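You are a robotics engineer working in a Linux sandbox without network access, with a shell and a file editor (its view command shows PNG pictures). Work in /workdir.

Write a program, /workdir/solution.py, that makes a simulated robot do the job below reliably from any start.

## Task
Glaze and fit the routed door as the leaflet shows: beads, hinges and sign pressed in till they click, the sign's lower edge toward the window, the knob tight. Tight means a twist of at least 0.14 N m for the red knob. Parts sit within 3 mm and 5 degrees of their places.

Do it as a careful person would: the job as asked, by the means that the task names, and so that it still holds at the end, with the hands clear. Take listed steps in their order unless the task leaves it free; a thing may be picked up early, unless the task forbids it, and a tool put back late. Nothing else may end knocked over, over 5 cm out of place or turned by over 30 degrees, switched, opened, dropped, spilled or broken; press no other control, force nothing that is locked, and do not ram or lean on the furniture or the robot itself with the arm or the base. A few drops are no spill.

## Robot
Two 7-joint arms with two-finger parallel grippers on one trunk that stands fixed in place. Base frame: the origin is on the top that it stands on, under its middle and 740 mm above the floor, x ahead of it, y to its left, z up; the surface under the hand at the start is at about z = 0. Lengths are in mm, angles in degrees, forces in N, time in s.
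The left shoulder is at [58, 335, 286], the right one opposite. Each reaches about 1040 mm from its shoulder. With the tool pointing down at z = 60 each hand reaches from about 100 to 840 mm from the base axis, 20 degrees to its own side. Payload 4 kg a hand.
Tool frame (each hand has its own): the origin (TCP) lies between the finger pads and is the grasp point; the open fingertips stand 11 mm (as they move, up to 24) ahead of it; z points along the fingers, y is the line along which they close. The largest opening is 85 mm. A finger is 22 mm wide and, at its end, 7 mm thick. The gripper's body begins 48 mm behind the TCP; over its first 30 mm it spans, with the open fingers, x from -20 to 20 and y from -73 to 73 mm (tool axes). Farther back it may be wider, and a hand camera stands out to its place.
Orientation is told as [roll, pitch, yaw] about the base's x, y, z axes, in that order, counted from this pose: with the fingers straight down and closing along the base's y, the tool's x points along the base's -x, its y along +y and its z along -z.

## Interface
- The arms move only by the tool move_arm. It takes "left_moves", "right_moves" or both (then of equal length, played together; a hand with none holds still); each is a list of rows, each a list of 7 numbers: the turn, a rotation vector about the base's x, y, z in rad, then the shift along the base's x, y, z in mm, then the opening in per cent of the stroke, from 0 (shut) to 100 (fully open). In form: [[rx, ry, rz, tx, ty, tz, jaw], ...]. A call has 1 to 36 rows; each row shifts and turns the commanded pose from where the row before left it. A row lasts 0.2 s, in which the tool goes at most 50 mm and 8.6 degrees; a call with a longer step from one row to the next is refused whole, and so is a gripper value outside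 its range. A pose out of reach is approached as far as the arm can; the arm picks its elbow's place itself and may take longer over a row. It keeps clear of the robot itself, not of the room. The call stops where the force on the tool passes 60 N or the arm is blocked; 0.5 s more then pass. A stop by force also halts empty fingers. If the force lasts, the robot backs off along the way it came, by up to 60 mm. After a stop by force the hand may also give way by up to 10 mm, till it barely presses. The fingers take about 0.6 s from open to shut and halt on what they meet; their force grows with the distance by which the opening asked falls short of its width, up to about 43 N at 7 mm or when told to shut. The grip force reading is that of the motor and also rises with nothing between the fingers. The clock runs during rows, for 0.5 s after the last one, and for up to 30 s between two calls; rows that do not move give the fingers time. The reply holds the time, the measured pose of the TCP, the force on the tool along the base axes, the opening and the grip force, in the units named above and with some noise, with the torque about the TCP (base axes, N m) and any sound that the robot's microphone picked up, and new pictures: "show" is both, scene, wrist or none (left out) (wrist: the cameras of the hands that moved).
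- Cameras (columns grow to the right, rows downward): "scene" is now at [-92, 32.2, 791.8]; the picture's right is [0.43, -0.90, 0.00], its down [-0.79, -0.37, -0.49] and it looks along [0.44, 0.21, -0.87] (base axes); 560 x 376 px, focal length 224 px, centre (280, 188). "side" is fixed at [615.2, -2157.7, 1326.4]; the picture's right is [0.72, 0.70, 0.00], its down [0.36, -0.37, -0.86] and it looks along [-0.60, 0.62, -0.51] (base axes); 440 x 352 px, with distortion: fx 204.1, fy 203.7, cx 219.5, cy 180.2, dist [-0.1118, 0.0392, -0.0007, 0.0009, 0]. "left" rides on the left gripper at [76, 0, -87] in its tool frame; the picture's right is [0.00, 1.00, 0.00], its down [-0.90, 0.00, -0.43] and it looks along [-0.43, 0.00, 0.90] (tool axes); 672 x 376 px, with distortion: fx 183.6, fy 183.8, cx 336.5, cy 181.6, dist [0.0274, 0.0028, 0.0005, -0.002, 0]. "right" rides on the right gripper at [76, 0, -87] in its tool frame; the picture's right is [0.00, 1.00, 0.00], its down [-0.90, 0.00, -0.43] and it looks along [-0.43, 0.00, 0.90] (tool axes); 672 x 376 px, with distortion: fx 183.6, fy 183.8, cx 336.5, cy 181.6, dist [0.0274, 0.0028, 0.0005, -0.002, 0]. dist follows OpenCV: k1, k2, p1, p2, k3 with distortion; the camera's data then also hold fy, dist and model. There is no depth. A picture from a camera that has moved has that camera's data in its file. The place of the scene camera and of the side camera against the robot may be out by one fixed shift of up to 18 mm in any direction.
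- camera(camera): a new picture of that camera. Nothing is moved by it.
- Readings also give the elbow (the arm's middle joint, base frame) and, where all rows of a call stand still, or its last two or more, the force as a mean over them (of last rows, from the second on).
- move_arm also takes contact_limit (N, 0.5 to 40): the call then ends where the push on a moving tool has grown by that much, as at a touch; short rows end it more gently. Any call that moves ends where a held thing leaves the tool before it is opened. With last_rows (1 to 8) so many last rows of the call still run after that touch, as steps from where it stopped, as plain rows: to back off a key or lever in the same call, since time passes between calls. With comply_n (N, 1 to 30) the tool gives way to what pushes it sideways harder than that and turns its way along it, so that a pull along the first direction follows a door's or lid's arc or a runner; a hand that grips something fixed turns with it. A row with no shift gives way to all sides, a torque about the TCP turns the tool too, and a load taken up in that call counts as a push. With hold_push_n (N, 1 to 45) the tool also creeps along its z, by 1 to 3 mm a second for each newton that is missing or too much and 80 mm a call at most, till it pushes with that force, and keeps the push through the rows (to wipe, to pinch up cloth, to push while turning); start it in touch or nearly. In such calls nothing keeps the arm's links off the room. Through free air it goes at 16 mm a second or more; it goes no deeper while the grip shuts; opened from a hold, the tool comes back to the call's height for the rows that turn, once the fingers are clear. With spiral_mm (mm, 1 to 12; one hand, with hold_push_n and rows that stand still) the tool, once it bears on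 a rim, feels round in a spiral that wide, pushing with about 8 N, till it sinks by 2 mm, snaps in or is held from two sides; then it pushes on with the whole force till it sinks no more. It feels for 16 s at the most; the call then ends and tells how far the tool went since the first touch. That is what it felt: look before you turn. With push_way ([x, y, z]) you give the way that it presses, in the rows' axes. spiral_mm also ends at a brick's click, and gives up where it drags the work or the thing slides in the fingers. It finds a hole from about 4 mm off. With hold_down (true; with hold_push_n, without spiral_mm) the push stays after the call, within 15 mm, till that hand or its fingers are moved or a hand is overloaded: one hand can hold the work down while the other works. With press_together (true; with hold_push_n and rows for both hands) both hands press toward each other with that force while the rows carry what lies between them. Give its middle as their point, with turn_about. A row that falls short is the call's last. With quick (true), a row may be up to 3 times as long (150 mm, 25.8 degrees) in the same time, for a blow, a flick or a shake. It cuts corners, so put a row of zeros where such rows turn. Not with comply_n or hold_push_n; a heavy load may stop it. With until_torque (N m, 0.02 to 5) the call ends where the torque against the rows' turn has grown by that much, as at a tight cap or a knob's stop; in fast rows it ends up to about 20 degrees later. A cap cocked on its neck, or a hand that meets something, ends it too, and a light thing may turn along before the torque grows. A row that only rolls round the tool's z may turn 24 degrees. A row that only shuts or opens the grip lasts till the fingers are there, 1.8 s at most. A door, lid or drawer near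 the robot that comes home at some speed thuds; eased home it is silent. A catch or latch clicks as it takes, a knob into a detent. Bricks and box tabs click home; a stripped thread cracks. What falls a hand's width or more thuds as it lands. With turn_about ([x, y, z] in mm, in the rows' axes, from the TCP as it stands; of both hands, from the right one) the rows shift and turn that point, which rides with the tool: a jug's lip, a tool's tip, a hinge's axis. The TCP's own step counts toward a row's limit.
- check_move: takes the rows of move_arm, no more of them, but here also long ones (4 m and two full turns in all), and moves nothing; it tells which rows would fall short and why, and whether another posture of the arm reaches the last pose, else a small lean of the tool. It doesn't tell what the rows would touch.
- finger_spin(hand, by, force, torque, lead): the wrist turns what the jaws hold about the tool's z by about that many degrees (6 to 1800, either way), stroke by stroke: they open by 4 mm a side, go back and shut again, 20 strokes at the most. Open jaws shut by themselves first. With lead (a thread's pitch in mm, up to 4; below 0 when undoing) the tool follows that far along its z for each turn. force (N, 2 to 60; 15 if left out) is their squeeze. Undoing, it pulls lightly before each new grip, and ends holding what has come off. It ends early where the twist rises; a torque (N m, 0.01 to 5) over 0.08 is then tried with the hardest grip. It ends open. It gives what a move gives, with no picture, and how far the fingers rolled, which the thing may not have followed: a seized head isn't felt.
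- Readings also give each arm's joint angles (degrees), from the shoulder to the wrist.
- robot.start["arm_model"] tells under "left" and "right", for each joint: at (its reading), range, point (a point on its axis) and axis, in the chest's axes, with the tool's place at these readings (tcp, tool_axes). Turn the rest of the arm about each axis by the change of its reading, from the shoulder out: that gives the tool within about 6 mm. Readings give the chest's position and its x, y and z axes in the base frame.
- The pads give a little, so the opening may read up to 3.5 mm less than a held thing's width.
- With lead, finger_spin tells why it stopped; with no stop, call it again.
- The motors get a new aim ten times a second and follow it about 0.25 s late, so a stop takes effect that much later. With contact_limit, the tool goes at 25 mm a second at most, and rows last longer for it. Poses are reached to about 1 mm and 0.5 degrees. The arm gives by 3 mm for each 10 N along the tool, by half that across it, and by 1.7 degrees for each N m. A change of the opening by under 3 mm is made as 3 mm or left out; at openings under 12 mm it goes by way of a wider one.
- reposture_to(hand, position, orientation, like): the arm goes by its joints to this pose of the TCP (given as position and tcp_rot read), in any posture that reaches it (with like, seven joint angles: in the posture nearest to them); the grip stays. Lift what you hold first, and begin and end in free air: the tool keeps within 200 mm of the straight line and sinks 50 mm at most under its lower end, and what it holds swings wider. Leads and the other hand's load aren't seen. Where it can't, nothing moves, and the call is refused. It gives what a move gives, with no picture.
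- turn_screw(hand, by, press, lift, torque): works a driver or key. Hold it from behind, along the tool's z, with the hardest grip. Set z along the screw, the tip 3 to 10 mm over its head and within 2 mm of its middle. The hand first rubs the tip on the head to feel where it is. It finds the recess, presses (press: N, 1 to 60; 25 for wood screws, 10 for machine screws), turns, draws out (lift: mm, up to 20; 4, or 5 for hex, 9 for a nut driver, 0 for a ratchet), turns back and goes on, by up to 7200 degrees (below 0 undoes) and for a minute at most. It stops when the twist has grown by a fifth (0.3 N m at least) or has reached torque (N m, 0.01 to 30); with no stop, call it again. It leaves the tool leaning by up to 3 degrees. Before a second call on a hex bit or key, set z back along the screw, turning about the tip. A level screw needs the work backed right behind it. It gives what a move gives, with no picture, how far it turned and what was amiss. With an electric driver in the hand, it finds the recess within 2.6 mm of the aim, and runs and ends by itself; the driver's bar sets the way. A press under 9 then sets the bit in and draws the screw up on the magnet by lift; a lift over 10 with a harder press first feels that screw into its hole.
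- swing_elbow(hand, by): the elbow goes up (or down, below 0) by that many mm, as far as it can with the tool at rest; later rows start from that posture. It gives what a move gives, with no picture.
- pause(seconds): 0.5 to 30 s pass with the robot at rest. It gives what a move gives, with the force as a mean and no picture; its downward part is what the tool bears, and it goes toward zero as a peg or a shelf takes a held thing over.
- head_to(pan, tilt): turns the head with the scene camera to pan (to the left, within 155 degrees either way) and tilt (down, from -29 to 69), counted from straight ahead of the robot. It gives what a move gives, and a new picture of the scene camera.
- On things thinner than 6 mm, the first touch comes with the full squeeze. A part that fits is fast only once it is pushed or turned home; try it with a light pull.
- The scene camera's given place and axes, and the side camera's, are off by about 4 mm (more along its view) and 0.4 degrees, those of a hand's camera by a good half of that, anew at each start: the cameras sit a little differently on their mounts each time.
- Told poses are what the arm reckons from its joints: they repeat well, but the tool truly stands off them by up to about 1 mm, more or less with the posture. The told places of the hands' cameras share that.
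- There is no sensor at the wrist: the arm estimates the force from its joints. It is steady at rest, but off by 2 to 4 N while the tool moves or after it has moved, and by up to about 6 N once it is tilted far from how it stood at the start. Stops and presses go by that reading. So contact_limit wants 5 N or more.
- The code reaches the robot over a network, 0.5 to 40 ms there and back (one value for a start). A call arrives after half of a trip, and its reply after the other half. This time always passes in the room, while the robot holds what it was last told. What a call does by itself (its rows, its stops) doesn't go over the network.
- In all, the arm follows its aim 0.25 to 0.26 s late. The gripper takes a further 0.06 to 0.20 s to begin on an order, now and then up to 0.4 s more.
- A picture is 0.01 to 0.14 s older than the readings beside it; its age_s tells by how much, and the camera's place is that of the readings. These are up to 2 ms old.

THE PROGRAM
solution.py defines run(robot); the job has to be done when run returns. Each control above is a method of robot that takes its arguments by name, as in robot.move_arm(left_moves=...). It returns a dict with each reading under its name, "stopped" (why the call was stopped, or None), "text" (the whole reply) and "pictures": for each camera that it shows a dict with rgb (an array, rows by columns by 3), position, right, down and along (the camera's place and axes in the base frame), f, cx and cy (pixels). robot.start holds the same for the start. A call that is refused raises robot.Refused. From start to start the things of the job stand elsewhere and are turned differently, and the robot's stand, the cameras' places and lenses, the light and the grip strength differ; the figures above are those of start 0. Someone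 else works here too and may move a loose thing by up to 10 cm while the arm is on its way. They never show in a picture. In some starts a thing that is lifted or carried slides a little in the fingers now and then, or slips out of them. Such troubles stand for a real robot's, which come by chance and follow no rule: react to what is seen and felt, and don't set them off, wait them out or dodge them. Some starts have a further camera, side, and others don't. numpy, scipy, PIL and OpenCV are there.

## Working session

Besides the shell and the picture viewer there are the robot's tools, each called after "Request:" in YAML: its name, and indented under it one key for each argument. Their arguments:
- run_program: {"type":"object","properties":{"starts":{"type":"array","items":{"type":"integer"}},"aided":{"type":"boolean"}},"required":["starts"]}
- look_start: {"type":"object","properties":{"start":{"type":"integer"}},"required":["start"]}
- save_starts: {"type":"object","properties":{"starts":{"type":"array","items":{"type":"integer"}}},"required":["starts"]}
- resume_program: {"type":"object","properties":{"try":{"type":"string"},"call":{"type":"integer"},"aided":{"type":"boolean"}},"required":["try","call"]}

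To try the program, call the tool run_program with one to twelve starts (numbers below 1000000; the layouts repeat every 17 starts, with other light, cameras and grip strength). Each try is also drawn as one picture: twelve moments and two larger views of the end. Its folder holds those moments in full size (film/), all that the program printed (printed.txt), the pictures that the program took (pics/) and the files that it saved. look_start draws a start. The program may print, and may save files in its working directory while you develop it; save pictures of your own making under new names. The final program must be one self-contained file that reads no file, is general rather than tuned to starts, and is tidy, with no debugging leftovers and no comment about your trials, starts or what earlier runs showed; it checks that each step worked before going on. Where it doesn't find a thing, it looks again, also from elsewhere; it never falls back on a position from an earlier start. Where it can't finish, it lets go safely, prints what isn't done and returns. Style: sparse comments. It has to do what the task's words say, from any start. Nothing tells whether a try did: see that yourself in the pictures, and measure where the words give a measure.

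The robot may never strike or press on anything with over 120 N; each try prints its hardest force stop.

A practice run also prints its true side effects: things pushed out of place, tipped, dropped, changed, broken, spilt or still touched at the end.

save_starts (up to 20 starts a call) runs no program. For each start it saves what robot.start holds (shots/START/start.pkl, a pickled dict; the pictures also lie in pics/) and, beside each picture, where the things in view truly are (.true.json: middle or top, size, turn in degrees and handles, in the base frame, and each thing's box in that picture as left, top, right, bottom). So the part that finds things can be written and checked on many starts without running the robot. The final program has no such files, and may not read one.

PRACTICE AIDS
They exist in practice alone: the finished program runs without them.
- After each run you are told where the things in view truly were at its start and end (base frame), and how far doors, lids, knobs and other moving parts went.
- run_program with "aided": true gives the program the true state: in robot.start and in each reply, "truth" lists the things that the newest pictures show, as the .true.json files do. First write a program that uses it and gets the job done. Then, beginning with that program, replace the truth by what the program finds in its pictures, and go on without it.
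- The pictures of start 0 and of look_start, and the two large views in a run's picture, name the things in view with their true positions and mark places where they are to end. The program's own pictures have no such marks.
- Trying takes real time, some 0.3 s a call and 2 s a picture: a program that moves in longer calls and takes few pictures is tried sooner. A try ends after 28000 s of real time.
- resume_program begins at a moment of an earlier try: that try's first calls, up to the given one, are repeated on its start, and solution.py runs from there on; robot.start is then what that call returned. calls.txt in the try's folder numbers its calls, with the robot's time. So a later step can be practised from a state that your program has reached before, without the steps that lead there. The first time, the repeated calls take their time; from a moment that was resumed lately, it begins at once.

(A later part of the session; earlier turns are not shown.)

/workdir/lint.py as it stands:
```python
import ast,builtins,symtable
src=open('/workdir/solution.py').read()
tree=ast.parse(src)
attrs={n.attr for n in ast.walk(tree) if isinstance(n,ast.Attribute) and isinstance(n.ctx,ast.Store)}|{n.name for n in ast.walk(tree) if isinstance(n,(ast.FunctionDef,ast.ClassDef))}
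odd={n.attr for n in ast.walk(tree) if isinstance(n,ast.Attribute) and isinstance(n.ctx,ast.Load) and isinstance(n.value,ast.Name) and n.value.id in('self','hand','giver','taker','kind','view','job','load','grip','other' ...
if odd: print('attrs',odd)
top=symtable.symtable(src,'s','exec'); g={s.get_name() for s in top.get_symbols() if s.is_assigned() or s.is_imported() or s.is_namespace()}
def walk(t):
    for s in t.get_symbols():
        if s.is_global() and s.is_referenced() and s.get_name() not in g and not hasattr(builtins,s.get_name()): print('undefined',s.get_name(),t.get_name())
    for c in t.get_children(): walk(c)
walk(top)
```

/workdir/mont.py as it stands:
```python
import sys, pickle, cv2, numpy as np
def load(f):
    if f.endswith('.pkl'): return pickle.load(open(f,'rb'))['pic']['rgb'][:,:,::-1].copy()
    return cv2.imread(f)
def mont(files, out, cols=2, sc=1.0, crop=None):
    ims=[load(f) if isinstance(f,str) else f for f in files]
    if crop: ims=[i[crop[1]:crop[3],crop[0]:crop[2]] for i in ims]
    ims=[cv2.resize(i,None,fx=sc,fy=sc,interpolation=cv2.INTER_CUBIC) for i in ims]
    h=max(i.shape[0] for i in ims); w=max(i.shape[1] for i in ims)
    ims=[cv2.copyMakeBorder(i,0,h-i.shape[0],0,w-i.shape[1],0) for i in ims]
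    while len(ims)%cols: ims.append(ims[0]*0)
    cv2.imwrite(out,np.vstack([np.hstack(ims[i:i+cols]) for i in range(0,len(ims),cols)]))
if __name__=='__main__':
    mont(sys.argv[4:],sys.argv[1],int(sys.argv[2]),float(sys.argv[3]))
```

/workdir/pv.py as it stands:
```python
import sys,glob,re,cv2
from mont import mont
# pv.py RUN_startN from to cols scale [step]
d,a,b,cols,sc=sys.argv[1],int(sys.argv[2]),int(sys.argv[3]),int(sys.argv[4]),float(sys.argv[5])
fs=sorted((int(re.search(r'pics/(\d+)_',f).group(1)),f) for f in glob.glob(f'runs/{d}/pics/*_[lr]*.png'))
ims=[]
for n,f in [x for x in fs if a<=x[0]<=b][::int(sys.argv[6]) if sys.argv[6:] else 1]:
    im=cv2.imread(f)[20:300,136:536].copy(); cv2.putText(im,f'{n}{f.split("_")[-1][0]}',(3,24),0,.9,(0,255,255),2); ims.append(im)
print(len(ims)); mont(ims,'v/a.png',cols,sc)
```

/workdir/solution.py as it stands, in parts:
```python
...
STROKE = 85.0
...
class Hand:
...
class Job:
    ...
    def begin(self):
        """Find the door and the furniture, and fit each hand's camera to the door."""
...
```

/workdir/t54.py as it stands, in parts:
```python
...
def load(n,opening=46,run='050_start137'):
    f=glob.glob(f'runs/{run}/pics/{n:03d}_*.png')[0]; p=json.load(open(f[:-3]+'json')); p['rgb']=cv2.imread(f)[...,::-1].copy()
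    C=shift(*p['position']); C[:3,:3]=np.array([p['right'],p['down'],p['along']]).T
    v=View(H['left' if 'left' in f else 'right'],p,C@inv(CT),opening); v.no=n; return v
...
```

```bash
cd /workdir && cp old/final_059.py solution.py && cat >> solution.py <<'E'


def run(robot):
    import pickle
    robot.start = {**pickle.load(open('/workdir/shots/191/start.pkl', 'rb')), **robot.start}
    seen, note = {}, Hand.note
    def noting(self, reply, rows=None):
        for t in reply.get('truth') or []:
            if 'red knob' in t['name']:
                print({a: b for a, b in t.items() if a != 'box'})
        return note(self, reply, rows)
    Hand.note = noting
    job = Job(robot)
    for hand in job.hands:
        hand.jaw = 100 * min(hand.opening, STROKE) / STROKE
    try:
        job.begin()
    except Trouble as trouble:
        print(trouble)
E
python3 -m py_compile solution.py
```

```text
(no output)
```

Request:
resume_program:
  try: "059_start191"
  call: 594
  aided: true

```text
start 191: the program ran to its end; ended at 1186 s after 68 calls; force stops 0; side effects: none; picture: runs/064_start191/film.png
truly, at the start (base frame, mm): window pane middle [284.0, 412.0, 22.0], turned -11.0 degrees; long glazing bead middle [304.0, -60.0, 9.0], turned -1.0 degrees; long glazing bead middle [307.0, -111.0, 9.0], turned -1.0 degrees; short glazing bead middle [139.0, -201.0, 6.0], turned -17.0 degrees; short glazing bead middle [310.0, -220.0, 6.0], turned -129.0 degrees; first aid sign middle [131.0, 246.0, 6.0], turned 179.0 degrees; knock-in hinge middle [554.0, 431.0, 13.0], turned -104.0 degrees; knock-in hinge middle [537.0, 572.0, 13.0], turned 66.0 degrees; leaflet middle [564.0, 61.0, 133.0], turned -87.0 degrees; routed door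 frame middle [300.0, 160.0, 21.0], turned -90.0 degrees; pane rest middle [284.0, 412.0, 7.0], turned -11.0 degrees; hinge block middle [340.0, 550.0, 8.0], turned -90.0 degrees
truly, at the end (base frame, mm): leaflet middle [604.0, -741.0, 133.0], turned -90.0 degrees; plain side middle [310.0, -536.0, 41.0], turned 180.0 degrees; hinge side middle [310.0, -485.0, 47.0], turned 180.0 degrees; guard rail middle [195.0, -730.0, 6.0], turned 0.0 degrees; grooved shelf middle [310.0, -448.0, 42.0], turned -90.0 degrees; hinge block middle [340.0, 550.0, 8.0], turned -90.0 degrees; board stand middle [310.0, -426.0, 15.0], turned -90.0 degrees; door rest middle [310.0, -995.0, 9.0], turned 0.0 degrees; grooved shelf middle [310.0, -404.0, 42.0], turned -90.0 degrees; guard rail middle [150.0, -635.0, 6.0], turned 0.0 degrees; pane rest middle [284.0, 412.0, 7.0], turned -11.0 degrees; guard rail middle [150.0, -825.0, 6.0], turned 0.0 degrees; end board middle [310.0, -360.0, 46.0], turned -90.0 degrees; end board middle [310.0, -316.0, 46.0], turned -90.0 degrees
{'name': 'red knob', 'centre': [220.0, 160.0, 40.0], 'size': [32.0, 32.0, 31.0], 'yaw': -93.0, 'tilt': 0, 'foot_top_z': [24.0, 55.0]}
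{'name': 'red knob', 'centre': [220.0, 160.0, 40.0], 'size': [32.0, 32.0, 31.0], 'yaw': -93.0, 'tilt': 0, 'foot_top_z': [24.0, 55.0]}
{'name': 'red knob', 'centre': [220.0, 160.0, 40.0], 'size': [32.0, 32.0, 31.0], 'yaw': -93.0, 'tilt': 0, 'foot_top_z': [24.0, 55.0]}
{'name': 'red knob', 'centre': [220.0, 160.0, 40.0], 'size': [32.0, 32.0, 31.0], 'yaw': -93.0, 'tilt': 0, 'foot_top_z': [24.0, 55.0]}
{'name': 'red knob', 'centre': [220.0, 160.0, 40.0], 'size': [32.0, 32.0, 31.0], 'yaw': -93.0, 'tilt': 0, 'foot_top_z': [24.0, 55.0]}
{'name': 'red knob', 'centre': [220.0, 160.0, 40.0], 'size': [32.0, 32.0, 31.0], 'yaw': -93.0, 'tilt': 0, 'foot_top_z': [24.0, 55.0]}
{'name': 'red knob', 'centre': [220.0, 160.0, 40.0], 'size': [32.0, 32.0, 31.0], 'yaw': -93.0, 'tilt': 0, 'foot_top_z': [24.0, 55.0]}
{'name': 'red knob', 'centre': [220.0, 160.0, 40.0], 'size': [32.0, 32.0, 31.0], 'yaw': -93.0, 'tilt': 0, 'foot_top_z': [24.0, 55.0]}
{'name': 'red knob', 'centre': [220.0, 160.0, 40.0], 'size': [32.0, 32.0, 31.0], 'yaw': -93.0, 'tilt': 0, 'foot_top_z': [24.0, 55.0]}
{'name': 'red knob', 'centre': [220.0, 160.0, 40.0], 'size': [32.0, 32.0, 31.0], 'yaw': -93.0, 'tilt': 0, 'foot_top_z': [24.0, 55.0]}
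{'name': 'red knob', 'centre': [220.0, 160.0, 40.0], 'size': [32.0, 32.0, 31.0], 'yaw': -93.0, 'tilt': 0, 'foot_top_z': [24.0, 55.0]}
{'name': 'red knob', 'centre': [220.0, 160.0, 40.0], 'size': [32.0, 32.0, 31.0], 'yaw': -93.0, 'tilt': 0, 'foot_top_z': [24.0, 55.0]}
{'name': 'red knob', 'centre': [220.0, 160.0, 40.0], 'size': [32.0, 32.0, 31.0], 'yaw': -93.0, 'tilt': 0, 'foot_top_z': [24.0, 55.0]}
{'name': 'red knob', 'centre': [220.0, 160.0, 40.0], 'size': [32.0, 32.0, 31.0], 'yaw': -93.0, 'tilt': 0, 'foot_top_z': [24.0, 55.0]}
{'name': 'red knob', 'centre': [220.0, 160.0, 40.0], 'size': [32.0, 32.0, 31.0], 'yaw': -93.0, 'tilt': 0, 'foot_top_z': [24.0, 55.0]}
the right camera could not be fitted to the door
```

```bash
cd /workdir && cp old/final_059.py solution.py && cmp solution.py runs/059_start190/solution.py && echo restored; cut -c1-250 runs/063_start191/printed.txt | sort | uniq -c | head; ls runs/063_start191/pics | grep png
```

```text
restored
cut: runs/063_start191/printed.txt: No such file or directory
ls: cannot access 'runs/063_start191/pics': No such file or directory
```

```bash
cd /workdir && cmp solution.py old/final_059.py && sed -n 1,30p solution.py && python3 lint.py && python3 unused.py 2>/dev/null | head; grep -nE "#.*(start [0-9]|run [0-9]|trial|debug|earlier)" solution.py
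```

```text
"""Glaze and fit the cabinet door: pane, long beads, short beads, sign, hinges, knob."""
import collections
import contextlib
import functools
import heapq
import itertools

import cv2
import numpy as np
from scipy.spatial import ConvexHull
from scipy.spatial.transform import Rotation


# ---------------------------------------------------------------- poses and solids (mm, degrees)

def shift(x=0.0, y=0.0, z=0.0):
    T = np.eye(4)
    T[:3, 3] = x, y, z
    return T


def spin(rotvec):
    T = np.eye(4)
    T[:3, :3] = cv2.Rodrigues(np.asarray(rotvec, float))[0]
    return T


def turn(axis, degrees):
    return spin(np.radians(degrees) * np.eye(3)['xyz'.index(axis)])

unused def run
unused local sequel {'_part', '_opening'}
offset 0
```

Request:
run_program:
  starts: [202,203,204,205,206,207,208,209,210,211,212,213]

```text
start 202: the program ran to its end; ended at 1023 s after 541 calls; force stops 0; side effects: none; picture: runs/065_start202/film.png
truly, at the start (base frame, mm): window pane middle [712.0, 298.0, 16.0], turned 33.0 degrees; long glazing bead middle [146.0, 14.0, 9.0], turned -34.0 degrees; long glazing bead middle [165.0, 318.0, 6.0], turned 51.0 degrees; short glazing bead middle [306.0, -206.0, 6.0], turned 68.0 degrees; knock-in hinge middle [482.0, 585.0, 13.0], turned -15.0 degrees; knock-in hinge middle [671.0, 539.0, 13.0], turned 42.0 degrees; red knob middle [243.0, -151.0, 16.0], turned -19.0 degrees; leaflet middle [492.0, 9.0, 133.0], turned -135.0 degrees; routed door frame middle [325.0, 184.0, 21.0], turned -135.0 degrees; pane rest middle [516.0, 368.0, 7.0], turned -45.0 degrees; hinge block middle [643.0, 405.0, 8.0], turned -129.0 degrees
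truly, at the end (base frame, mm): window pane middle [324.0, 183.0, 21.0], turned -135.0 degrees; long glazing bead middle [287.0, 221.0, 25.0], turned -135.0 degrees; long glazing bead middle [361.0, 147.0, 25.0], turned -135.0 degrees; short glazing bead middle [261.0, 121.0, 25.0], turned 45.0 degrees; short glazing bead middle [387.0, 247.0, 25.0], turned -135.0 degrees; first aid sign middle [411.0, 271.0, 27.0], turned -135.0 degrees; knock-in hinge middle [445.0, 182.0, 31.0], turned -135.0 degrees; knock-in hinge middle [325.0, 63.0, 31.0], turned -135.0 degrees; red knob middle [268.0, 240.0, 40.0], turned -137.0 degrees; leaflet middle [492.0, 9.0, 133.0], turned -135.0 degrees; end board middle [-4.0, -160.0, 46.0], turned -135.0 degrees; routed door frame middle [324.0, 184.0, 21.0], turned -135.0 degrees; end board middle [-35.0, -191.0, 46.0], turned -135.0 degrees; grooved shelf middle [-66.0, -222.0, 42.0], turned -135.0 degrees; board stand middle [-82.0, -238.0, 15.0], turned -135.0 degrees; grooved shelf middle [-98.0, -253.0, 42.0], turned -135.0 degrees

start 203: the program ran to its end; ended at 1199 s after 626 calls; force stops 0; side effects: none; picture: runs/065_start203/film.png
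truly, at the start (base frame, mm): window pane middle [210.0, 442.0, 22.0], turned -90.0 degrees; long glazing bead middle [175.0, -109.0, 6.0], turned 76.0 degrees; long glazing bead middle [373.0, -103.0, 6.0], turned -175.0 degrees; short glazing bead middle [377.0, -214.0, 6.0], turned 69.0 degrees; short glazing bead middle [285.0, -199.0, 6.0], turned 164.0 degrees; first aid sign middle [99.0, 55.0, 6.0], turned 24.0 degrees; knock-in hinge middle [508.0, 573.0, 13.0], turned 49.0 degrees; knock-in hinge middle [413.0, 592.0, 13.0], turned 106.0 degrees; red knob middle [549.0, -244.0, 16.0], turned -67.0 degrees; leaflet middle [560.0, 155.0, 133.0], turned -85.0 degrees; end board middle [310.0, -316.0, 46.0], turned -90.0 degrees; routed door frame middle [300.0, 160.0, 21.0], turned -90.0 degrees; end board middle [310.0, -360.0, 46.0], turned -90.0 degrees; pane rest middle [230.0, 420.0, 7.0], turned -1.0 degrees; hinge block middle [268.0, 545.0, 8.0], turned -91.0 degrees; grooved shelf middle [310.0, -404.0, 42.0], turned -90.0 degrees
truly, at the end (base frame, mm): window pane middle [300.0, 160.0, 21.0], turned -91.0 degrees; long glazing bead middle [352.0, 160.0, 25.0], turned 90.0 degrees; long glazing bead middle [248.0, 161.0, 25.0], turned 90.0 degrees; short glazing bead middle [299.0, 71.0, 25.0], turned -90.0 degrees; short glazing bead middle [301.0, 250.0, 25.0], turned -90.0 degrees; first aid sign middle [301.0, 283.0, 27.0], turned -90.0 degrees; knock-in hinge middle [386.0, 75.0, 31.0], turned -91.0 degrees; knock-in hinge middle [387.0, 245.0, 31.0], turned -90.0 degrees; red knob middle [220.0, 161.0, 40.0], turned -151.0 degrees; hinge block middle [268.0, 545.0, 8.0], turned -91.0 degrees; pane rest middle [231.0, 420.0, 7.0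], turned -1.0 degrees; plain side middle [310.0, -536.0, 41.0], turned 180.0 degrees; hinge side middle [310.0, -485.0, 47.0], turned 180.0 degrees; guard rail middle [150.0, -635.0, 6.0], turned 0.0 degrees; guard rail middle [195.0, -730.0, 6.0], turned 0.0 degrees; grooved shelf middle [310.0, -448.0, 42.0], turned -90.0 degrees

start 204: the program ran to its end; ended at 946 s after 489 calls; force stops 0; side effects: none; picture: runs/065_start204/film.png
truly, at the start (base frame, mm): window pane middle [211.0, 521.0, 16.0], turned -84.0 degrees; long glazing bead middle [381.0, -11.0, 9.0], turned -2.0 degrees; long glazing bead middle [380.0, -44.0, 9.0], turned -2.0 degrees; short glazing bead middle [439.0, -146.0, 6.0], turned -2.0 degrees; short glazing bead middle [146.0, 16.0, 6.0], turned -74.0 degrees; first aid sign middle [349.0, -98.0, 6.0], turned 102.0 degrees; knock-in hinge middle [170.0, 688.0, 13.0], turned 86.0 degrees; knock-in hinge middle [548.0, 580.0, 13.0], turned 109.0 degrees; red knob middle [201.0, -79.0, 16.0], turned -100.0 degrees; hinge block middle [390.0, 600.0, 8.0], turned -90.0 degrees; pane rest middle [315.0, 509.0, 7.0], turned 11.0 degrees; routed door frame middle [350.0, 210.0, 21.0], turned -90.0 degrees; leaflet middle [615.0, 177.0, 133.0], turned -87.0 degrees; end board middle [360.0, -266.0, 46.0], turned -90.0 degrees
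truly, at the end (base frame, mm): window pane middle [350.0, 209.0, 21.0], turned 90.0 degrees; long glazing bead middle [297.0, 210.0, 25.0], turned 90.0 degrees; long glazing bead middle [402.0, 209.0, 25.0], turned 90.0 degrees; short glazing bead middle [350.0, 299.0, 25.0], turned -90.0 degrees; short glazing bead middle [349.0, 120.0, 25.0], turned -90.0 degrees; first aid sign middle [350.0, 333.0, 27.0], turned -90.0 degrees; knock-in hinge middle [436.0, 294.0, 31.0], turned -90.0 degrees; knock-in hinge middle [436.0, 124.0, 31.0], turned -91.0 degrees; red knob middle [270.0, 210.0, 40.0], turned -90.0 degrees; guard rail middle [245.0, -680.0, 6.0], turned 0.0 degrees; guard rail middle [200.0, -585.0, 6.0], turned 0.0 degrees; plain side middle [360.0, -486.0, 41.0], turned 180.0 degrees; guard rail middle [200.0, -775.0, 6.0], turned 0.0 degrees; hinge block middle [390.0, 600.0, 8.0], turned -90.0 degrees; pane rest middle [316.0, 509.0, 7.0], turned 10.0 degrees; hinge side middle [360.0, -435.0, 47.0], turned 180.0 degrees

start 205: the program ran to its end; ended at 1113 s after 546 calls; force stops 0; side effects: none; picture: runs/065_start205/film.png
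truly, at the start (base frame, mm): window pane middle [115.0, 583.0, 22.0], turned 6.0 degrees; long glazing bead middle [246.0, 120.0, 9.0], turned 2.0 degrees; long glazing bead middle [289.0, 61.0, 9.0], turned -2.0 degrees; short glazing bead middle [470.0, 0.0, 6.0], turned -171.0 degrees; short glazing bead middle [245.0, -38.0, 6.0], turned -59.0 degrees; first aid sign middle [112.0, 52.0, 6.0], turned -109.0 degrees; knock-in hinge middle [298.0, 547.0, 13.0], turned -106.0 degrees; knock-in hinge middle [376.0, 580.0, 13.0], turned 125.0 degrees; red knob middle [375.0, -137.0, 16.0], turned 95.0 degrees; leaflet middle [529.0, -580.0, 133.0], turned -90.0 degrees; hinge side middle [260.0, -335.0, 47.0], turned 180.0 degrees; grooved shelf middle [260.0, -298.0, 42.0], turned -90.0 degrees; plain side middle [260.0, -386.0, 41.0], turned 180.0 degrees; grooved shelf middle [260.0, -254.0, 42.0], turned -90.0 degrees; end board middle [260.0, -210.0, 46.0], turned -90.0 degrees; board stand middle [260.0, -276.0, 15.0], turned -90.0 degrees
truly, at the end (base frame, mm): window pane middle [250.0, 308.0, 21.0], turned -90.0 degrees; long glazing bead middle [302.0, 309.0, 25.0], turned -90.0 degrees; long glazing bead middle [197.0, 309.0, 25.0], turned -90.0 degrees; short glazing bead middle [249.0, 220.0, 25.0], turned 90.0 degrees; short glazing bead middle [250.0, 398.0, 25.0], turned -90.0 degrees; first aid sign middle [250.0, 432.0, 27.0], turned -90.0 degrees; knock-in hinge middle [336.0, 394.0, 31.0], turned -90.0 degrees; knock-in hinge middle [336.0, 224.0, 31.0], turned -90.0 degrees; red knob middle [170.0, 309.0, 40.0], turned 118.0 degrees; pane rest middle [138.0, 574.0, 7.0], turned 0.0 degrees; guard rail middle [145.0, -580.0, 6.0],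 turned 0.0 degrees; hinge block middle [290.0, 700.0, 8.0], turned -90.0 degrees; guard rail middle [100.0, -675.0, 6.0], turned 0.0 degrees; door rest middle [260.0, -845.0, 9.0], turned 0.0 degrees; leaflet middle [529.0, -580.0, 133.0], turned -90.0 degrees; guard rail middle [100.0, -485.0, 6.0], turned 0.0 degrees

start 206: the program ran to its end; ended at 909 s after 467 calls; force stops 0; side effects: none; picture: runs/065_start206/film.png
truly, at the start (base frame, mm): window pane middle [300.0, 463.0, 22.0], turned 3.0 degrees; long glazing bead middle [395.0, 0.0, 9.0], turned -4.0 degrees; long glazing bead middle [390.0, -36.0, 9.0], turned 0.0 degrees; short glazing bead middle [214.0, -143.0, 6.0], turned -158.0 degrees; short glazing bead middle [460.0, -171.0, 6.0], turned 106.0 degrees; first aid sign middle [359.0, -150.0, 6.0], turned 168.0 degrees; knock-in hinge middle [349.0, 628.0, 20.0], turned -128.0 degrees; knock-in hinge middle [436.0, 465.0, 13.0], turned 81.0 degrees; routed door frame middle [350.0, 210.0, 21.0], turned -90.0 degrees; leaflet middle [630.0, 178.0, 133.0], turned -91.0 degrees; hinge block middle [386.0, 584.0, 8.0], turned -86.0 degrees; pane rest middle [300.0, 463.0, 7.0], turned 3.0 degrees; end board middle [360.0, -266.0, 46.0], turned -90.0 degrees; end board middle [360.0, -310.0, 46.0], turned -90.0 degrees
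truly, at the end (base frame, mm): window pane middle [348.0, 209.0, 21.0], turned 90.0 degrees; long glazing bead middle [297.0, 209.0, 25.0], turned 90.0 degrees; long glazing bead middle [401.0, 209.0, 25.0], turned 90.0 degrees; short glazing bead middle [349.0, 120.0, 25.0], turned 90.0 degrees; short glazing bead middle [349.0, 298.0, 25.0], turned 90.0 degrees; first aid sign middle [349.0, 332.0, 27.0], turned -90.0 degrees; knock-in hinge middle [436.0, 124.0, 31.0], turned -90.0 degrees; knock-in hinge middle [436.0, 294.0, 31.0], turned -90.0 degrees; red knob middle [269.0, 209.0, 40.0], turned -151.0 degrees; guard rail middle [245.0, -680.0, 6.0], turned 0.0 degrees; guard rail middle [200.0, -585.0, 6.0], turned 0.0 degrees; plain side middle [360.0, -486.0, 41.0], turned 180.0 degrees; guard rail middle [200.0, -775.0, 6.0], turned 0.0 degrees; hinge block middle [386.0, 584.0, 8.0], turned -86.0 degrees; hinge side middle [360.0, -435.0, 47.0], turned 180.0 degrees; pane rest middle [300.0, 463.0, 7.0], turned 3.0 degrees

start 207: the program ran to its end; ended at 915 s after 473 calls; force stops 0; side effects: none; picture: runs/065_start207/film.png
truly, at the start (base frame, mm): window pane middle [173.0, 585.0, 16.0], turned -66.0 degrees; long glazing bead middle [364.0, 99.0, 9.0], turned -6.0 degrees; long glazing bead middle [356.0, 1.0, 9.0], turned 10.0 degrees; short glazing bead middle [279.0, -77.0, 6.0], turned 121.0 degrees; short glazing bead middle [488.0, 8.0, 6.0], turned -2.0 degrees; first aid sign middle [208.0, 92.0, 6.0], turned -172.0 degrees; knock-in hinge middle [280.0, 751.0, 13.0], turned -143.0 degrees; knock-in hinge middle [565.0, 658.0, 13.0], turned 20.0 degrees; red knob middle [193.0, -42.0, 16.0],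 turned 118.0 degrees; leaflet middle [604.0, 321.0, 133.0], turned -90.0 degrees; end board middle [360.0, -166.0, 46.0], turned -90.0 degrees; routed door frame middle [350.0, 310.0, 21.0], turned -90.0 degrees; pane rest middle [294.0, 575.0, 7.0], turned 22.0 degrees; end board middle [360.0, -210.0, 46.0], turned -90.0 degrees; hinge block middle [390.0, 700.0, 8.0], turned -90.0 degrees; grooved shelf middle [360.0, -254.0, 42.0], turned -90.0 degrees
truly, at the end (base frame, mm): window pane middle [350.0, 310.0, 21.0], turned 90.0 degrees; long glazing bead middle [402.0, 310.0, 25.0], turned 90.0 degrees; long glazing bead middle [297.0, 310.0, 25.0], turned 90.0 degrees; short glazing bead middle [349.0, 221.0, 25.0], turned 90.0 degrees; short glazing bead middle [350.0, 399.0, 25.0], turned -90.0 degrees; first aid sign middle [350.0, 433.0, 27.0], turned -90.0 degrees; knock-in hinge middle [436.0, 225.0, 31.0], turned -90.0 degrees; knock-in hinge middle [436.0, 395.0, 31.0], turned -90.0 degrees; red knob middle [270.0, 310.0, 40.0], turned -61.0 degrees; guard rail middle [200.0, -675.0, 6.0], turned 0.0 degrees; guard rail middle [245.0, -580.0, 6.0], turned 0.0 degrees; pane rest middle [294.0, 575.0, 7.0], turned 22.0 degrees; hinge block middle [390.0, 700.0, 8.0], turned -90.0 degrees; guard rail middle [200.0, -485.0, 6.0], turned 0.0 degrees; door rest middle [360.0, -845.0, 9.0], turned 0.0 degrees; plain side middle [360.0, -386.0, 41.0], turned 180.0 degrees

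start 208: the program ran to its end; ended at 1006 s after 525 calls; force stops 0; side effects: none; picture: runs/065_start208/film.png
truly, at the start (base frame, mm): window pane middle [284.0, 412.0, 22.0], turned -11.0 degrees; long glazing bead middle [303.0, -60.0, 9.0], turned -1.0 degrees; long glazing bead middle [307.0, -111.0, 9.0], turned -1.0 degrees; short glazing bead middle [139.0, -201.0, 6.0], turned -17.0 degrees; short glazing bead middle [309.0, -220.0, 6.0], turned -129.0 degrees; first aid sign middle [131.0, 246.0, 6.0], turned 179.0 degrees; knock-in hinge middle [554.0, 431.0, 13.0], turned -104.0 degrees; knock-in hinge middle [537.0, 572.0, 13.0], turned 65.0 degrees; leaflet middle [564.0, 61.0, 133.0], turned -87.0 degrees; hinge block middle [340.0, 550.0, 8.0], turned -90.0 degrees; routed door frame middle [300.0, 160.0, 21.0], turned -90.0 degrees; pane rest middle [284.0, 412.0, 7.0], turned -11.0 degrees; end board middle [310.0, -316.0, 46.0], turned -90.0 degrees
truly, at the end (base frame, mm): window pane middle [300.0, 160.0, 21.0], turned -90.0 degrees; long glazing bead middle [352.0, 160.0, 25.0], turned 90.0 degrees; long glazing bead middle [248.0, 160.0, 25.0], turned 90.0 degrees; short glazing bead middle [301.0, 249.0, 25.0], turned 90.0 degrees; short glazing bead middle [299.0, 71.0, 25.0], turned 90.0 degrees; first aid sign middle [301.0, 283.0, 27.0], turned -90.0 degrees; knock-in hinge middle [387.0, 244.0, 31.0], turned -91.0 degrees; knock-in hinge middle [386.0, 74.0, 31.0], turned -90.0 degrees; hinge block middle [340.0, 550.0, 8.0], turned -90.0 degrees; pane rest middle [284.0, 412.0, 7.0], turned -11.0 degrees; plain side middle [310.0, -536.0, 41.0], turned 180.0 degrees; hinge side middle [310.0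, -485.0, 47.0], turned 180.0 degrees; guard rail middle [150.0, -635.0, 6.0], turned 0.0 degrees; guard rail middle [195.0, -730.0, 6.0], turned 0.0 degrees; grooved shelf middle [310.0, -448.0, 42.0], turned -90.0 degrees; guard rail middle [150.0, -825.0, 6.0], turned 0.0 degrees

start 209: the program ran to its end; ended at 1164 s after 648 calls; force stops 0; side effects: none; picture: runs/065_start209/film.png
truly, at the start (base frame, mm): window pane middle [250.0, 552.0, 21.0], turned -172.0 degrees; long glazing bead middle [178.0, 350.0, 6.0], turned -97.0 degrees; long glazing bead middle [124.0, 86.0, 6.0], turned -79.0 degrees; short glazing bead middle [308.0, 14.0, 6.0], turned -6.0 degrees; short glazing bead middle [419.0, -56.0, 6.0], turned 83.0 degrees; first aid sign middle [423.0, 73.0, 6.0], turned 112.0 degrees; knock-in hinge middle [214.0, 736.0, 13.0], turned 154.0 degrees; knock-in hinge middle [487.0, 592.0, 13.0], turned 88.0 degrees; red knob middle [230.0, -18.0, 16.0], turned 158.0 degrees; end board middle [360.0, -166.0, 46.0], turned -90.0 degrees; leaflet middle [613.0, 290.0, 133.0], turned -86.0 degrees; end board middle [360.0, -210.0, 46.0], turned -90.0 degrees; routed door frame middle [350.0, 310.0, 21.0], turned -90.0 degrees; pane rest middle [316.0, 576.0, 7.0], turned 6.0 degrees; grooved shelf middle [360.0, -254.0, 42.0], turned -90.0 degrees; hinge block middle [390.0, 700.0, 8.0], turned -90.0 degrees
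truly, at the end (base frame, mm): window pane middle [350.0, 309.0, 21.0], turned 90.0 degrees; long glazing bead middle [402.0, 309.0, 25.0], turned -90.0 degrees; long glazing bead middle [298.0, 309.0, 25.0], turned 90.0 degrees; short glazing bead middle [350.0, 398.0, 25.0], turned -90.0 degrees; short glazing bead middle [349.0, 220.0, 25.0], turned 90.0 degrees; first aid sign middle [350.0, 432.0, 27.0], turned -90.0 degrees; knock-in hinge middle [436.0, 224.0, 31.0], turned -90.0 degrees; knock-in hinge middle [437.0, 394.0, 31.0], turned -90.0 degrees; red knob middle [270.0, 310.0, 40.0], turned -32.0 degrees; guard rail middle [200.0, -675.0, 6.0], turned 0.0 degrees; guard rail middle [245.0, -580.0, 6.0], turned 0.0 degrees; pane rest middle [316.0, 576.0, 7.0], turned 6.0 degrees; hinge block middle [390.0, 700.0, 8.0], turned -90.0 degrees; guard rail middle [200.0, -485.0, 6.0], turned 0.0 degrees; door rest middle [360.0, -845.0, 9.0], turned 0.0 degrees; plain side middle [360.0, -386.0, 41.0], turned 180.0 degrees

start 210: the program ran to its end; ended at 1200 s after 641 calls; force stops 0; side effects: none; picture: runs/065_start210/film.png
truly, at the start (base frame, mm): window pane middle [193.0, 440.0, 18.0], turned 177.0 degrees; long glazing bead middle [371.0, 20.0, 9.0], turned -1.0 degrees; long glazing bead middle [360.0, -34.0, 9.0], turned -8.0 degrees; short glazing bead middle [377.0, -126.0, 6.0], turned -158.0 degrees; short glazing bead middle [599.0, -99.0, 6.0], turned -102.0 degrees; first aid sign middle [191.0, 0.0, 6.0], turned -46.0 degrees; knock-in hinge middle [423.0, 427.0, 13.0], turned 177.0 degrees; knock-in hinge middle [502.0, 472.0, 13.0], turned 127.0 degrees; red knob middle [281.0, -163.0, 16.0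], turned -101.0 degrees; end board middle [360.0, -266.0, 46.0], turned -90.0 degrees; hinge block middle [390.0, 600.0, 8.0], turned -90.0 degrees; routed door frame middle [350.0, 210.0, 21.0], turned -90.0 degrees; leaflet middle [613.0, 161.0, 133.0], turned -93.0 degrees; pane rest middle [284.0, 473.0, 7.0], turned 5.0 degrees; end board middle [360.0, -310.0, 46.0], turned -90.0 degrees; grooved shelf middle [360.0, -354.0, 42.0], turned -90.0 degrees
truly, at the end (base frame, mm): window pane middle [350.0, 208.0, 21.0], turned 90.0 degrees; long glazing bead middle [402.0, 209.0, 25.0], turned 90.0 degrees; long glazing bead middle [298.0, 209.0, 25.0], turned 90.0 degrees; short glazing bead middle [350.0, 120.0, 25.0], turned 90.0 degrees; short glazing bead middle [350.0, 298.0, 25.0], turned -90.0 degrees; first aid sign middle [350.0, 332.0, 27.0], turned -90.0 degrees; knock-in hinge middle [437.0, 294.0, 31.0], turned -90.0 degrees; knock-in hinge middle [436.0, 124.0, 31.0], turned -89.0 degrees; red knob middle [270.0, 209.0, 40.0], turned 148.0 degrees; guard rail middle [245.0, -680.0, 6.0], turned 0.0 degrees; guard rail middle [200.0, -585.0, 6.0], turned 0.0 degrees; plain side middle [360.0, -486.0, 41.0], turned 180.0 degrees; guard rail middle [200.0, -775.0, 6.0], turned 0.0 degrees; hinge block middle [390.0, 600.0, 8.0], turned -90.0 degrees; pane rest middle [285.0, 473.0, 7.0], turned 5.0 degrees; hinge side middle [360.0, -435.0, 47.0], turned 180.0 degrees

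start 211: the program ran to its end; ended at 1007 s after 533 calls; force stops 0; side effects: none; picture: runs/065_start211/film.png
truly, at the start (base frame, mm): window pane middle [231.0, 429.0, 17.0], turned 4.0 degrees; long glazing bead middle [236.0, -52.0, 6.0], turned -9.0 degrees; long glazing bead middle [463.0, -97.0, 6.0], turned 177.0 degrees; short glazing bead middle [477.0, -247.0, 6.0], turned 114.0 degrees; short glazing bead middle [169.0, -233.0, 6.0], turned -126.0 degrees; first aid sign middle [322.0, -188.0, 6.0], turned -32.0 degrees; knock-in hinge middle [571.0, 506.0, 13.0], turned 111.0 degrees; knock-in hinge middle [164.0, 577.0, 17.0], turned 12.0 degrees; leaflet middle [537.0, 195.0, 133.0], turned -90.0 degrees; pane rest middle [352.0, 426.0, 7.0], turned 7.0 degrees; routed door frame middle [300.0, 160.0, 21.0], turned -90.0 degrees; end board middle [310.0, -316.0, 46.0], turned -90.0 degrees; hinge block middle [254.0, 564.0, 8.0], turned -90.0 degrees; end board middle [310.0, -360.0, 46.0], turned -90.0 degrees
truly, at the end (base frame, mm): window pane middle [299.0, 159.0, 21.0], turned -90.0 degrees; long glazing bead middle [352.0, 159.0, 25.0], turned -90.0 degrees; long glazing bead middle [247.0, 159.0, 25.0], turned 90.0 degrees; short glazing bead middle [299.0, 70.0, 25.0], turned -90.0 degrees; short glazing bead middle [300.0, 248.0, 25.0], turned -90.0 degrees; first aid sign middle [300.0, 282.0, 27.0], turned -90.0 degrees; knock-in hinge middle [386.0, 244.0, 31.0], turned -90.0 degrees; knock-in hinge middle [386.0, 74.0, 31.0], turned -90.0 degrees; red knob middle [219.0, 159.0, 40.0], turned 148.0 degrees; hinge block middle [254.0, 564.0, 8.0], turned -90.0 degrees; plain side middle [310.0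, -536.0, 41.0], turned 180.0 degrees; pane rest middle [352.0, 426.0, 7.0], turned 7.0 degrees; hinge side middle [310.0, -485.0, 47.0], turned 180.0 degrees; guard rail middle [150.0, -635.0, 6.0], turned 0.0 degrees; guard rail middle [195.0, -730.0, 6.0], turned 0.0 degrees; grooved shelf middle [310.0, -448.0, 42.0], turned -90.0 degrees

start 212: the program ran to its end; ended at 1265 s after 720 calls; force stops 0; side effects: none; picture: runs/065_start212/film.png
truly, at the start (base frame, mm): window pane middle [273.0, 454.0, 22.0], turned -171.0 degrees; long glazing bead middle [345.0, 13.0, 9.0], turned -2.0 degrees; long glazing bead middle [386.0, -46.0, 9.0], turned 9.0 degrees; short glazing bead middle [501.0, -187.0, 6.0], turned 52.0 degrees; short glazing bead middle [375.0, -108.0, 6.0], turned 75.0 degrees; first aid sign middle [137.0, -15.0, 6.0], turned -140.0 degrees; knock-in hinge middle [471.0, 410.0, 13.0], turned 157.0 degrees; knock-in hinge middle [275.0, 595.0, 13.0], turned 63.0 degrees; red knob middle [378.0, -167.0, 16.0], turned -145.0 degrees; leaflet middle [615.0, 154.0, 133.0], turned -93.0 degrees; routed door frame middle [350.0, 210.0, 21.0], turned -90.0 degrees; pane rest middle [295.0, 477.0, 7.0], turned 13.0 degrees; hinge block middle [390.0, 600.0, 8.0], turned -90.0 degrees; end board middle [360.0, -266.0, 46.0], turned -90.0 degrees; end board middle [360.0, -310.0, 46.0], turned -90.0 degrees; grooved shelf middle [360.0, -354.0, 42.0], turned -90.0 degrees
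truly, at the end (base frame, mm): window pane middle [350.0, 208.0, 21.0], turned 90.0 degrees; long glazing bead middle [402.0, 209.0, 25.0], turned -90.0 degrees; long glazing bead middle [298.0, 209.0, 25.0], turned -90.0 degrees; short glazing bead middle [350.0, 298.0, 25.0], turned -90.0 degrees; short glazing bead middle [350.0, 120.0, 25.0], turned 90.0 degrees; first aid sign middle [350.0, 332.0, 27.0], turned -90.0 degrees; knock-in hinge middle [437.0, 294.0, 31.0], turned -90.0 degrees; knock-in hinge middle [437.0, 124.0, 31.0], turned -90.0 degrees; red knob middle [270.0, 209.0, 40.0], turned -93.0 degrees; guard rail middle [245.0, -680.0, 6.0], turned 0.0 degrees; guard rail middle [200.0, -585.0, 6.0], turned 0.0 degrees; plain side middle [360.0, -486.0, 41.0], turned 180.0 degrees; guard rail middle [200.0, -775.0, 6.0], turned 0.0 degrees; hinge block middle [390.0, 600.0, 8.0], turned -90.0 degrees; pane rest middle [295.0, 477.0, 7.0], turned 13.0 degrees; hinge side middle [360.0, -435.0, 47.0], turned 180.0 degrees

start 213: the program ran to its end; ended at 902 s after 468 calls; force stops 0; side effects: none; picture: runs/065_start213/film.png
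truly, at the start (base frame, mm): window pane middle [277.0, 408.0, 22.0], turned -170.0 degrees; long glazing bead middle [307.0, -44.0, 9.0], turned -5.0 degrees; long glazing bead middle [330.0, -100.0, 9.0], turned 0.0 degrees; short glazing bead middle [341.0, -182.0, 6.0], turned -137.0 degrees; short glazing bead middle [160.0, -125.0, 6.0], turned 68.0 degrees; first aid sign middle [67.0, -108.0, 6.0], turned -11.0 degrees; knock-in hinge middle [154.0, 597.0, 13.0], turned -130.0 degrees; knock-in hinge middle [456.0, 569.0, 13.0], turned -164.0 degrees; red knob middle [423.0, -145.0, 16.0], turned 139.0 degrees; leaflet middle [555.0, 111.0, 133.0], turned -87.0 degrees; routed door frame middle [300.0, 160.0, 21.0], turned -90.0 degrees; hinge block middle [340.0, 550.0, 8.0], turned -90.0 degrees; pane rest middle [301.0, 433.0, 7.0], turned 21.0 degrees; end board middle [310.0, -316.0, 46.0], turned -90.0 degrees
truly, at the end (base frame, mm): window pane middle [300.0, 158.0, 21.0], turned 90.0 degrees; long glazing bead middle [351.0, 159.0, 25.0], turned -90.0 degrees; long glazing bead middle [247.0, 159.0, 25.0], turned 90.0 degrees; short glazing bead middle [299.0, 248.0, 25.0], turned -90.0 degrees; short glazing bead middle [299.0, 70.0, 25.0], turned 90.0 degrees; first aid sign middle [300.0, 282.0, 27.0], turned -90.0 degrees; knock-in hinge middle [386.0, 74.0, 31.0], turned -91.0 degrees; knock-in hinge middle [386.0, 244.0, 31.0], turned -90.0 degrees; red knob middle [219.0, 159.0, 40.0], turned 148.0 degrees; hinge block middle [340.0, 550.0, 8.0], turned -90.0 degrees; pane rest middle [301.0, 433.0, 7.0], turned 21.0 degrees; plain side middle [310.0, -536.0, 41.0], turned 180.0 degrees; hinge side middle [310.0, -485.0, 47.0],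 turned 180.0 degrees; guard rail middle [150.0, -635.0, 6.0], turned 0.0 degrees; guard rail middle [195.0, -730.0, 6.0], turned 0.0 degrees; grooved shelf middle [310.0, -448.0, 42.0], turned -90.0 degrees
```

```bash
cd /workdir; for s in $(seq 202 213); do echo -n "$s printed:$(wc -c < runs/065_start$s/printed.txt) spins:$(grep -c finger_spin runs/065_start$s/calls.txt) pics:$(ls runs/065_start$s/pics/*_[lr]*.png | wc -l); "; done; echo; for s in $(seq 190 201); do echo -n "$s pics:$(ls runs/059_start$s/pics/*_[lr]*.png | wc -l); "; done; cp old/final_059.py solution.py && cat >> solution.py <<'E'


def run(robot):
    import pickle
    robot.start = {**pickle.load(open('/workdir/shots/191/start.pkl', 'rb')), **robot.start}
    seen, note = set(), Hand.note
    def noting(self, reply, rows=None):
        for t in reply.get('truth') or []:
            if 'red knob' in t['name'] and not seen:
                seen.add(1); print({a: b for a, b in t.items() if a != 'box'})
        return note(self, reply, rows)
    Hand.note = noting
    job = Job(robot)
    for hand in job.hands:
        hand.jaw = 100 * min(hand.opening, STROKE) / STROKE
    try:
        job.begin()
    except Trouble as trouble:
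        print(trouble)
E
python3 -m py_compile solution.py
```

```text
202 printed:0 spins:19 pics:66; 203 printed:0 spins:19 pics:80; 204 printed:0 spins:19 pics:70; 205 printed:0 spins:49 pics:67; 206 printed:0 spins:19 pics:63; 207 printed:0 spins:19 pics:67; 208 printed:0 spins:19 pics:67; 209 printed:0 spins:19 pics:84; 210 printed:0 spins:19 pics:95; 211 printed:0 spins:19 pics:71; 212 printed:0 spins:19 pics:106; 213 printed:0 spins:19 pics:63; 
190 pics:65; 191 pics:78; 192 pics:69; 193 pics:69; 194 pics:80; 195 pics:97; 196 pics:71; 197 pics:73; 198 pics:70; 199 pics:78; 200 pics:70; 201 pics:98; 
```

Request:
resume_program:
  try: "065_start208"
  call: 525
  aided: true

```text
start 208: the program ran to its end; ended at 1091 s after 56 calls; force stops 0; side effects: none; picture: runs/066_start208/film.png
truly, at the start (base frame, mm): window pane middle [284.0, 412.0, 22.0], turned -11.0 degrees; long glazing bead middle [303.0, -60.0, 9.0], turned -1.0 degrees; long glazing bead middle [307.0, -111.0, 9.0], turned -1.0 degrees; short glazing bead middle [139.0, -201.0, 6.0], turned -17.0 degrees; short glazing bead middle [309.0, -220.0, 6.0], turned -129.0 degrees; first aid sign middle [131.0, 246.0, 6.0], turned 179.0 degrees; knock-in hinge middle [554.0, 431.0, 13.0], turned -104.0 degrees; knock-in hinge middle [537.0, 572.0, 13.0], turned 65.0 degrees; leaflet middle [564.0, 61.0, 133.0], turned -87.0 degrees; hinge block middle [340.0, 550.0, 8.0], turned -90.0 degrees; routed door frame middle [300.0, 160.0, 21.0], turned -90.0 degrees; pane rest middle [284.0, 412.0, 7.0], turned -11.0 degrees; end board middle [310.0, -316.0, 46.0], turned -90.0 degrees
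truly, at the end (base frame, mm): window pane middle [300.0, 160.0, 21.0], turned -90.0 degrees; long glazing bead middle [352.0, 160.0, 25.0], turned 90.0 degrees; long glazing bead middle [248.0, 160.0, 25.0], turned 90.0 degrees; short glazing bead middle [301.0, 249.0, 25.0], turned 90.0 degrees; short glazing bead middle [299.0, 71.0, 25.0], turned 90.0 degrees; first aid sign middle [301.0, 283.0, 27.0], turned -90.0 degrees; knock-in hinge middle [387.0, 244.0, 31.0], turned -91.0 degrees; knock-in hinge middle [386.0, 74.0, 31.0], turned -90.0 degrees; red knob middle [220.0, 161.0, 40.0], turned -93.0 degrees; routed door frame middle [300.0, 160.0, 21.0], turned -90.0 degrees; leaflet middle [564.0, 61.0, 133.0], turned -87.0 degrees; pane rest middle [284.0, 412.0, 7.0], turned -11.0 degrees; plain side middle [310.0, -536.0, 41.0], turned 180.0 degrees; hinge side middle [310.0, -485.0, 47.0], turned 180.0 degrees; guard rail middle [150.0, -635.0, 6.0], turned 0.0 degrees; guard rail middle [195.0, -730.0, 6.0], turned 0.0 degrees
{'name': 'red knob', 'centre': [220.0, 161.0, 40.0], 'size': [32.0, 32.0, 31.0], 'yaw': -93.0, 'tilt': 0, 'foot_top_z': [24.0, 55.0]}
```

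```bash
cd /workdir && cp old/final_059.py solution.py && cmp solution.py runs/065_start213/solution.py && echo restored; python3 pv.py 065_start212 11 999 10 0.45 && cp v/a.png v/r212.png; python3 pv.py 059_start201 11 999 10 0.45 && cp v/a.png v/r201.png
```

```text
restored
102
94
```

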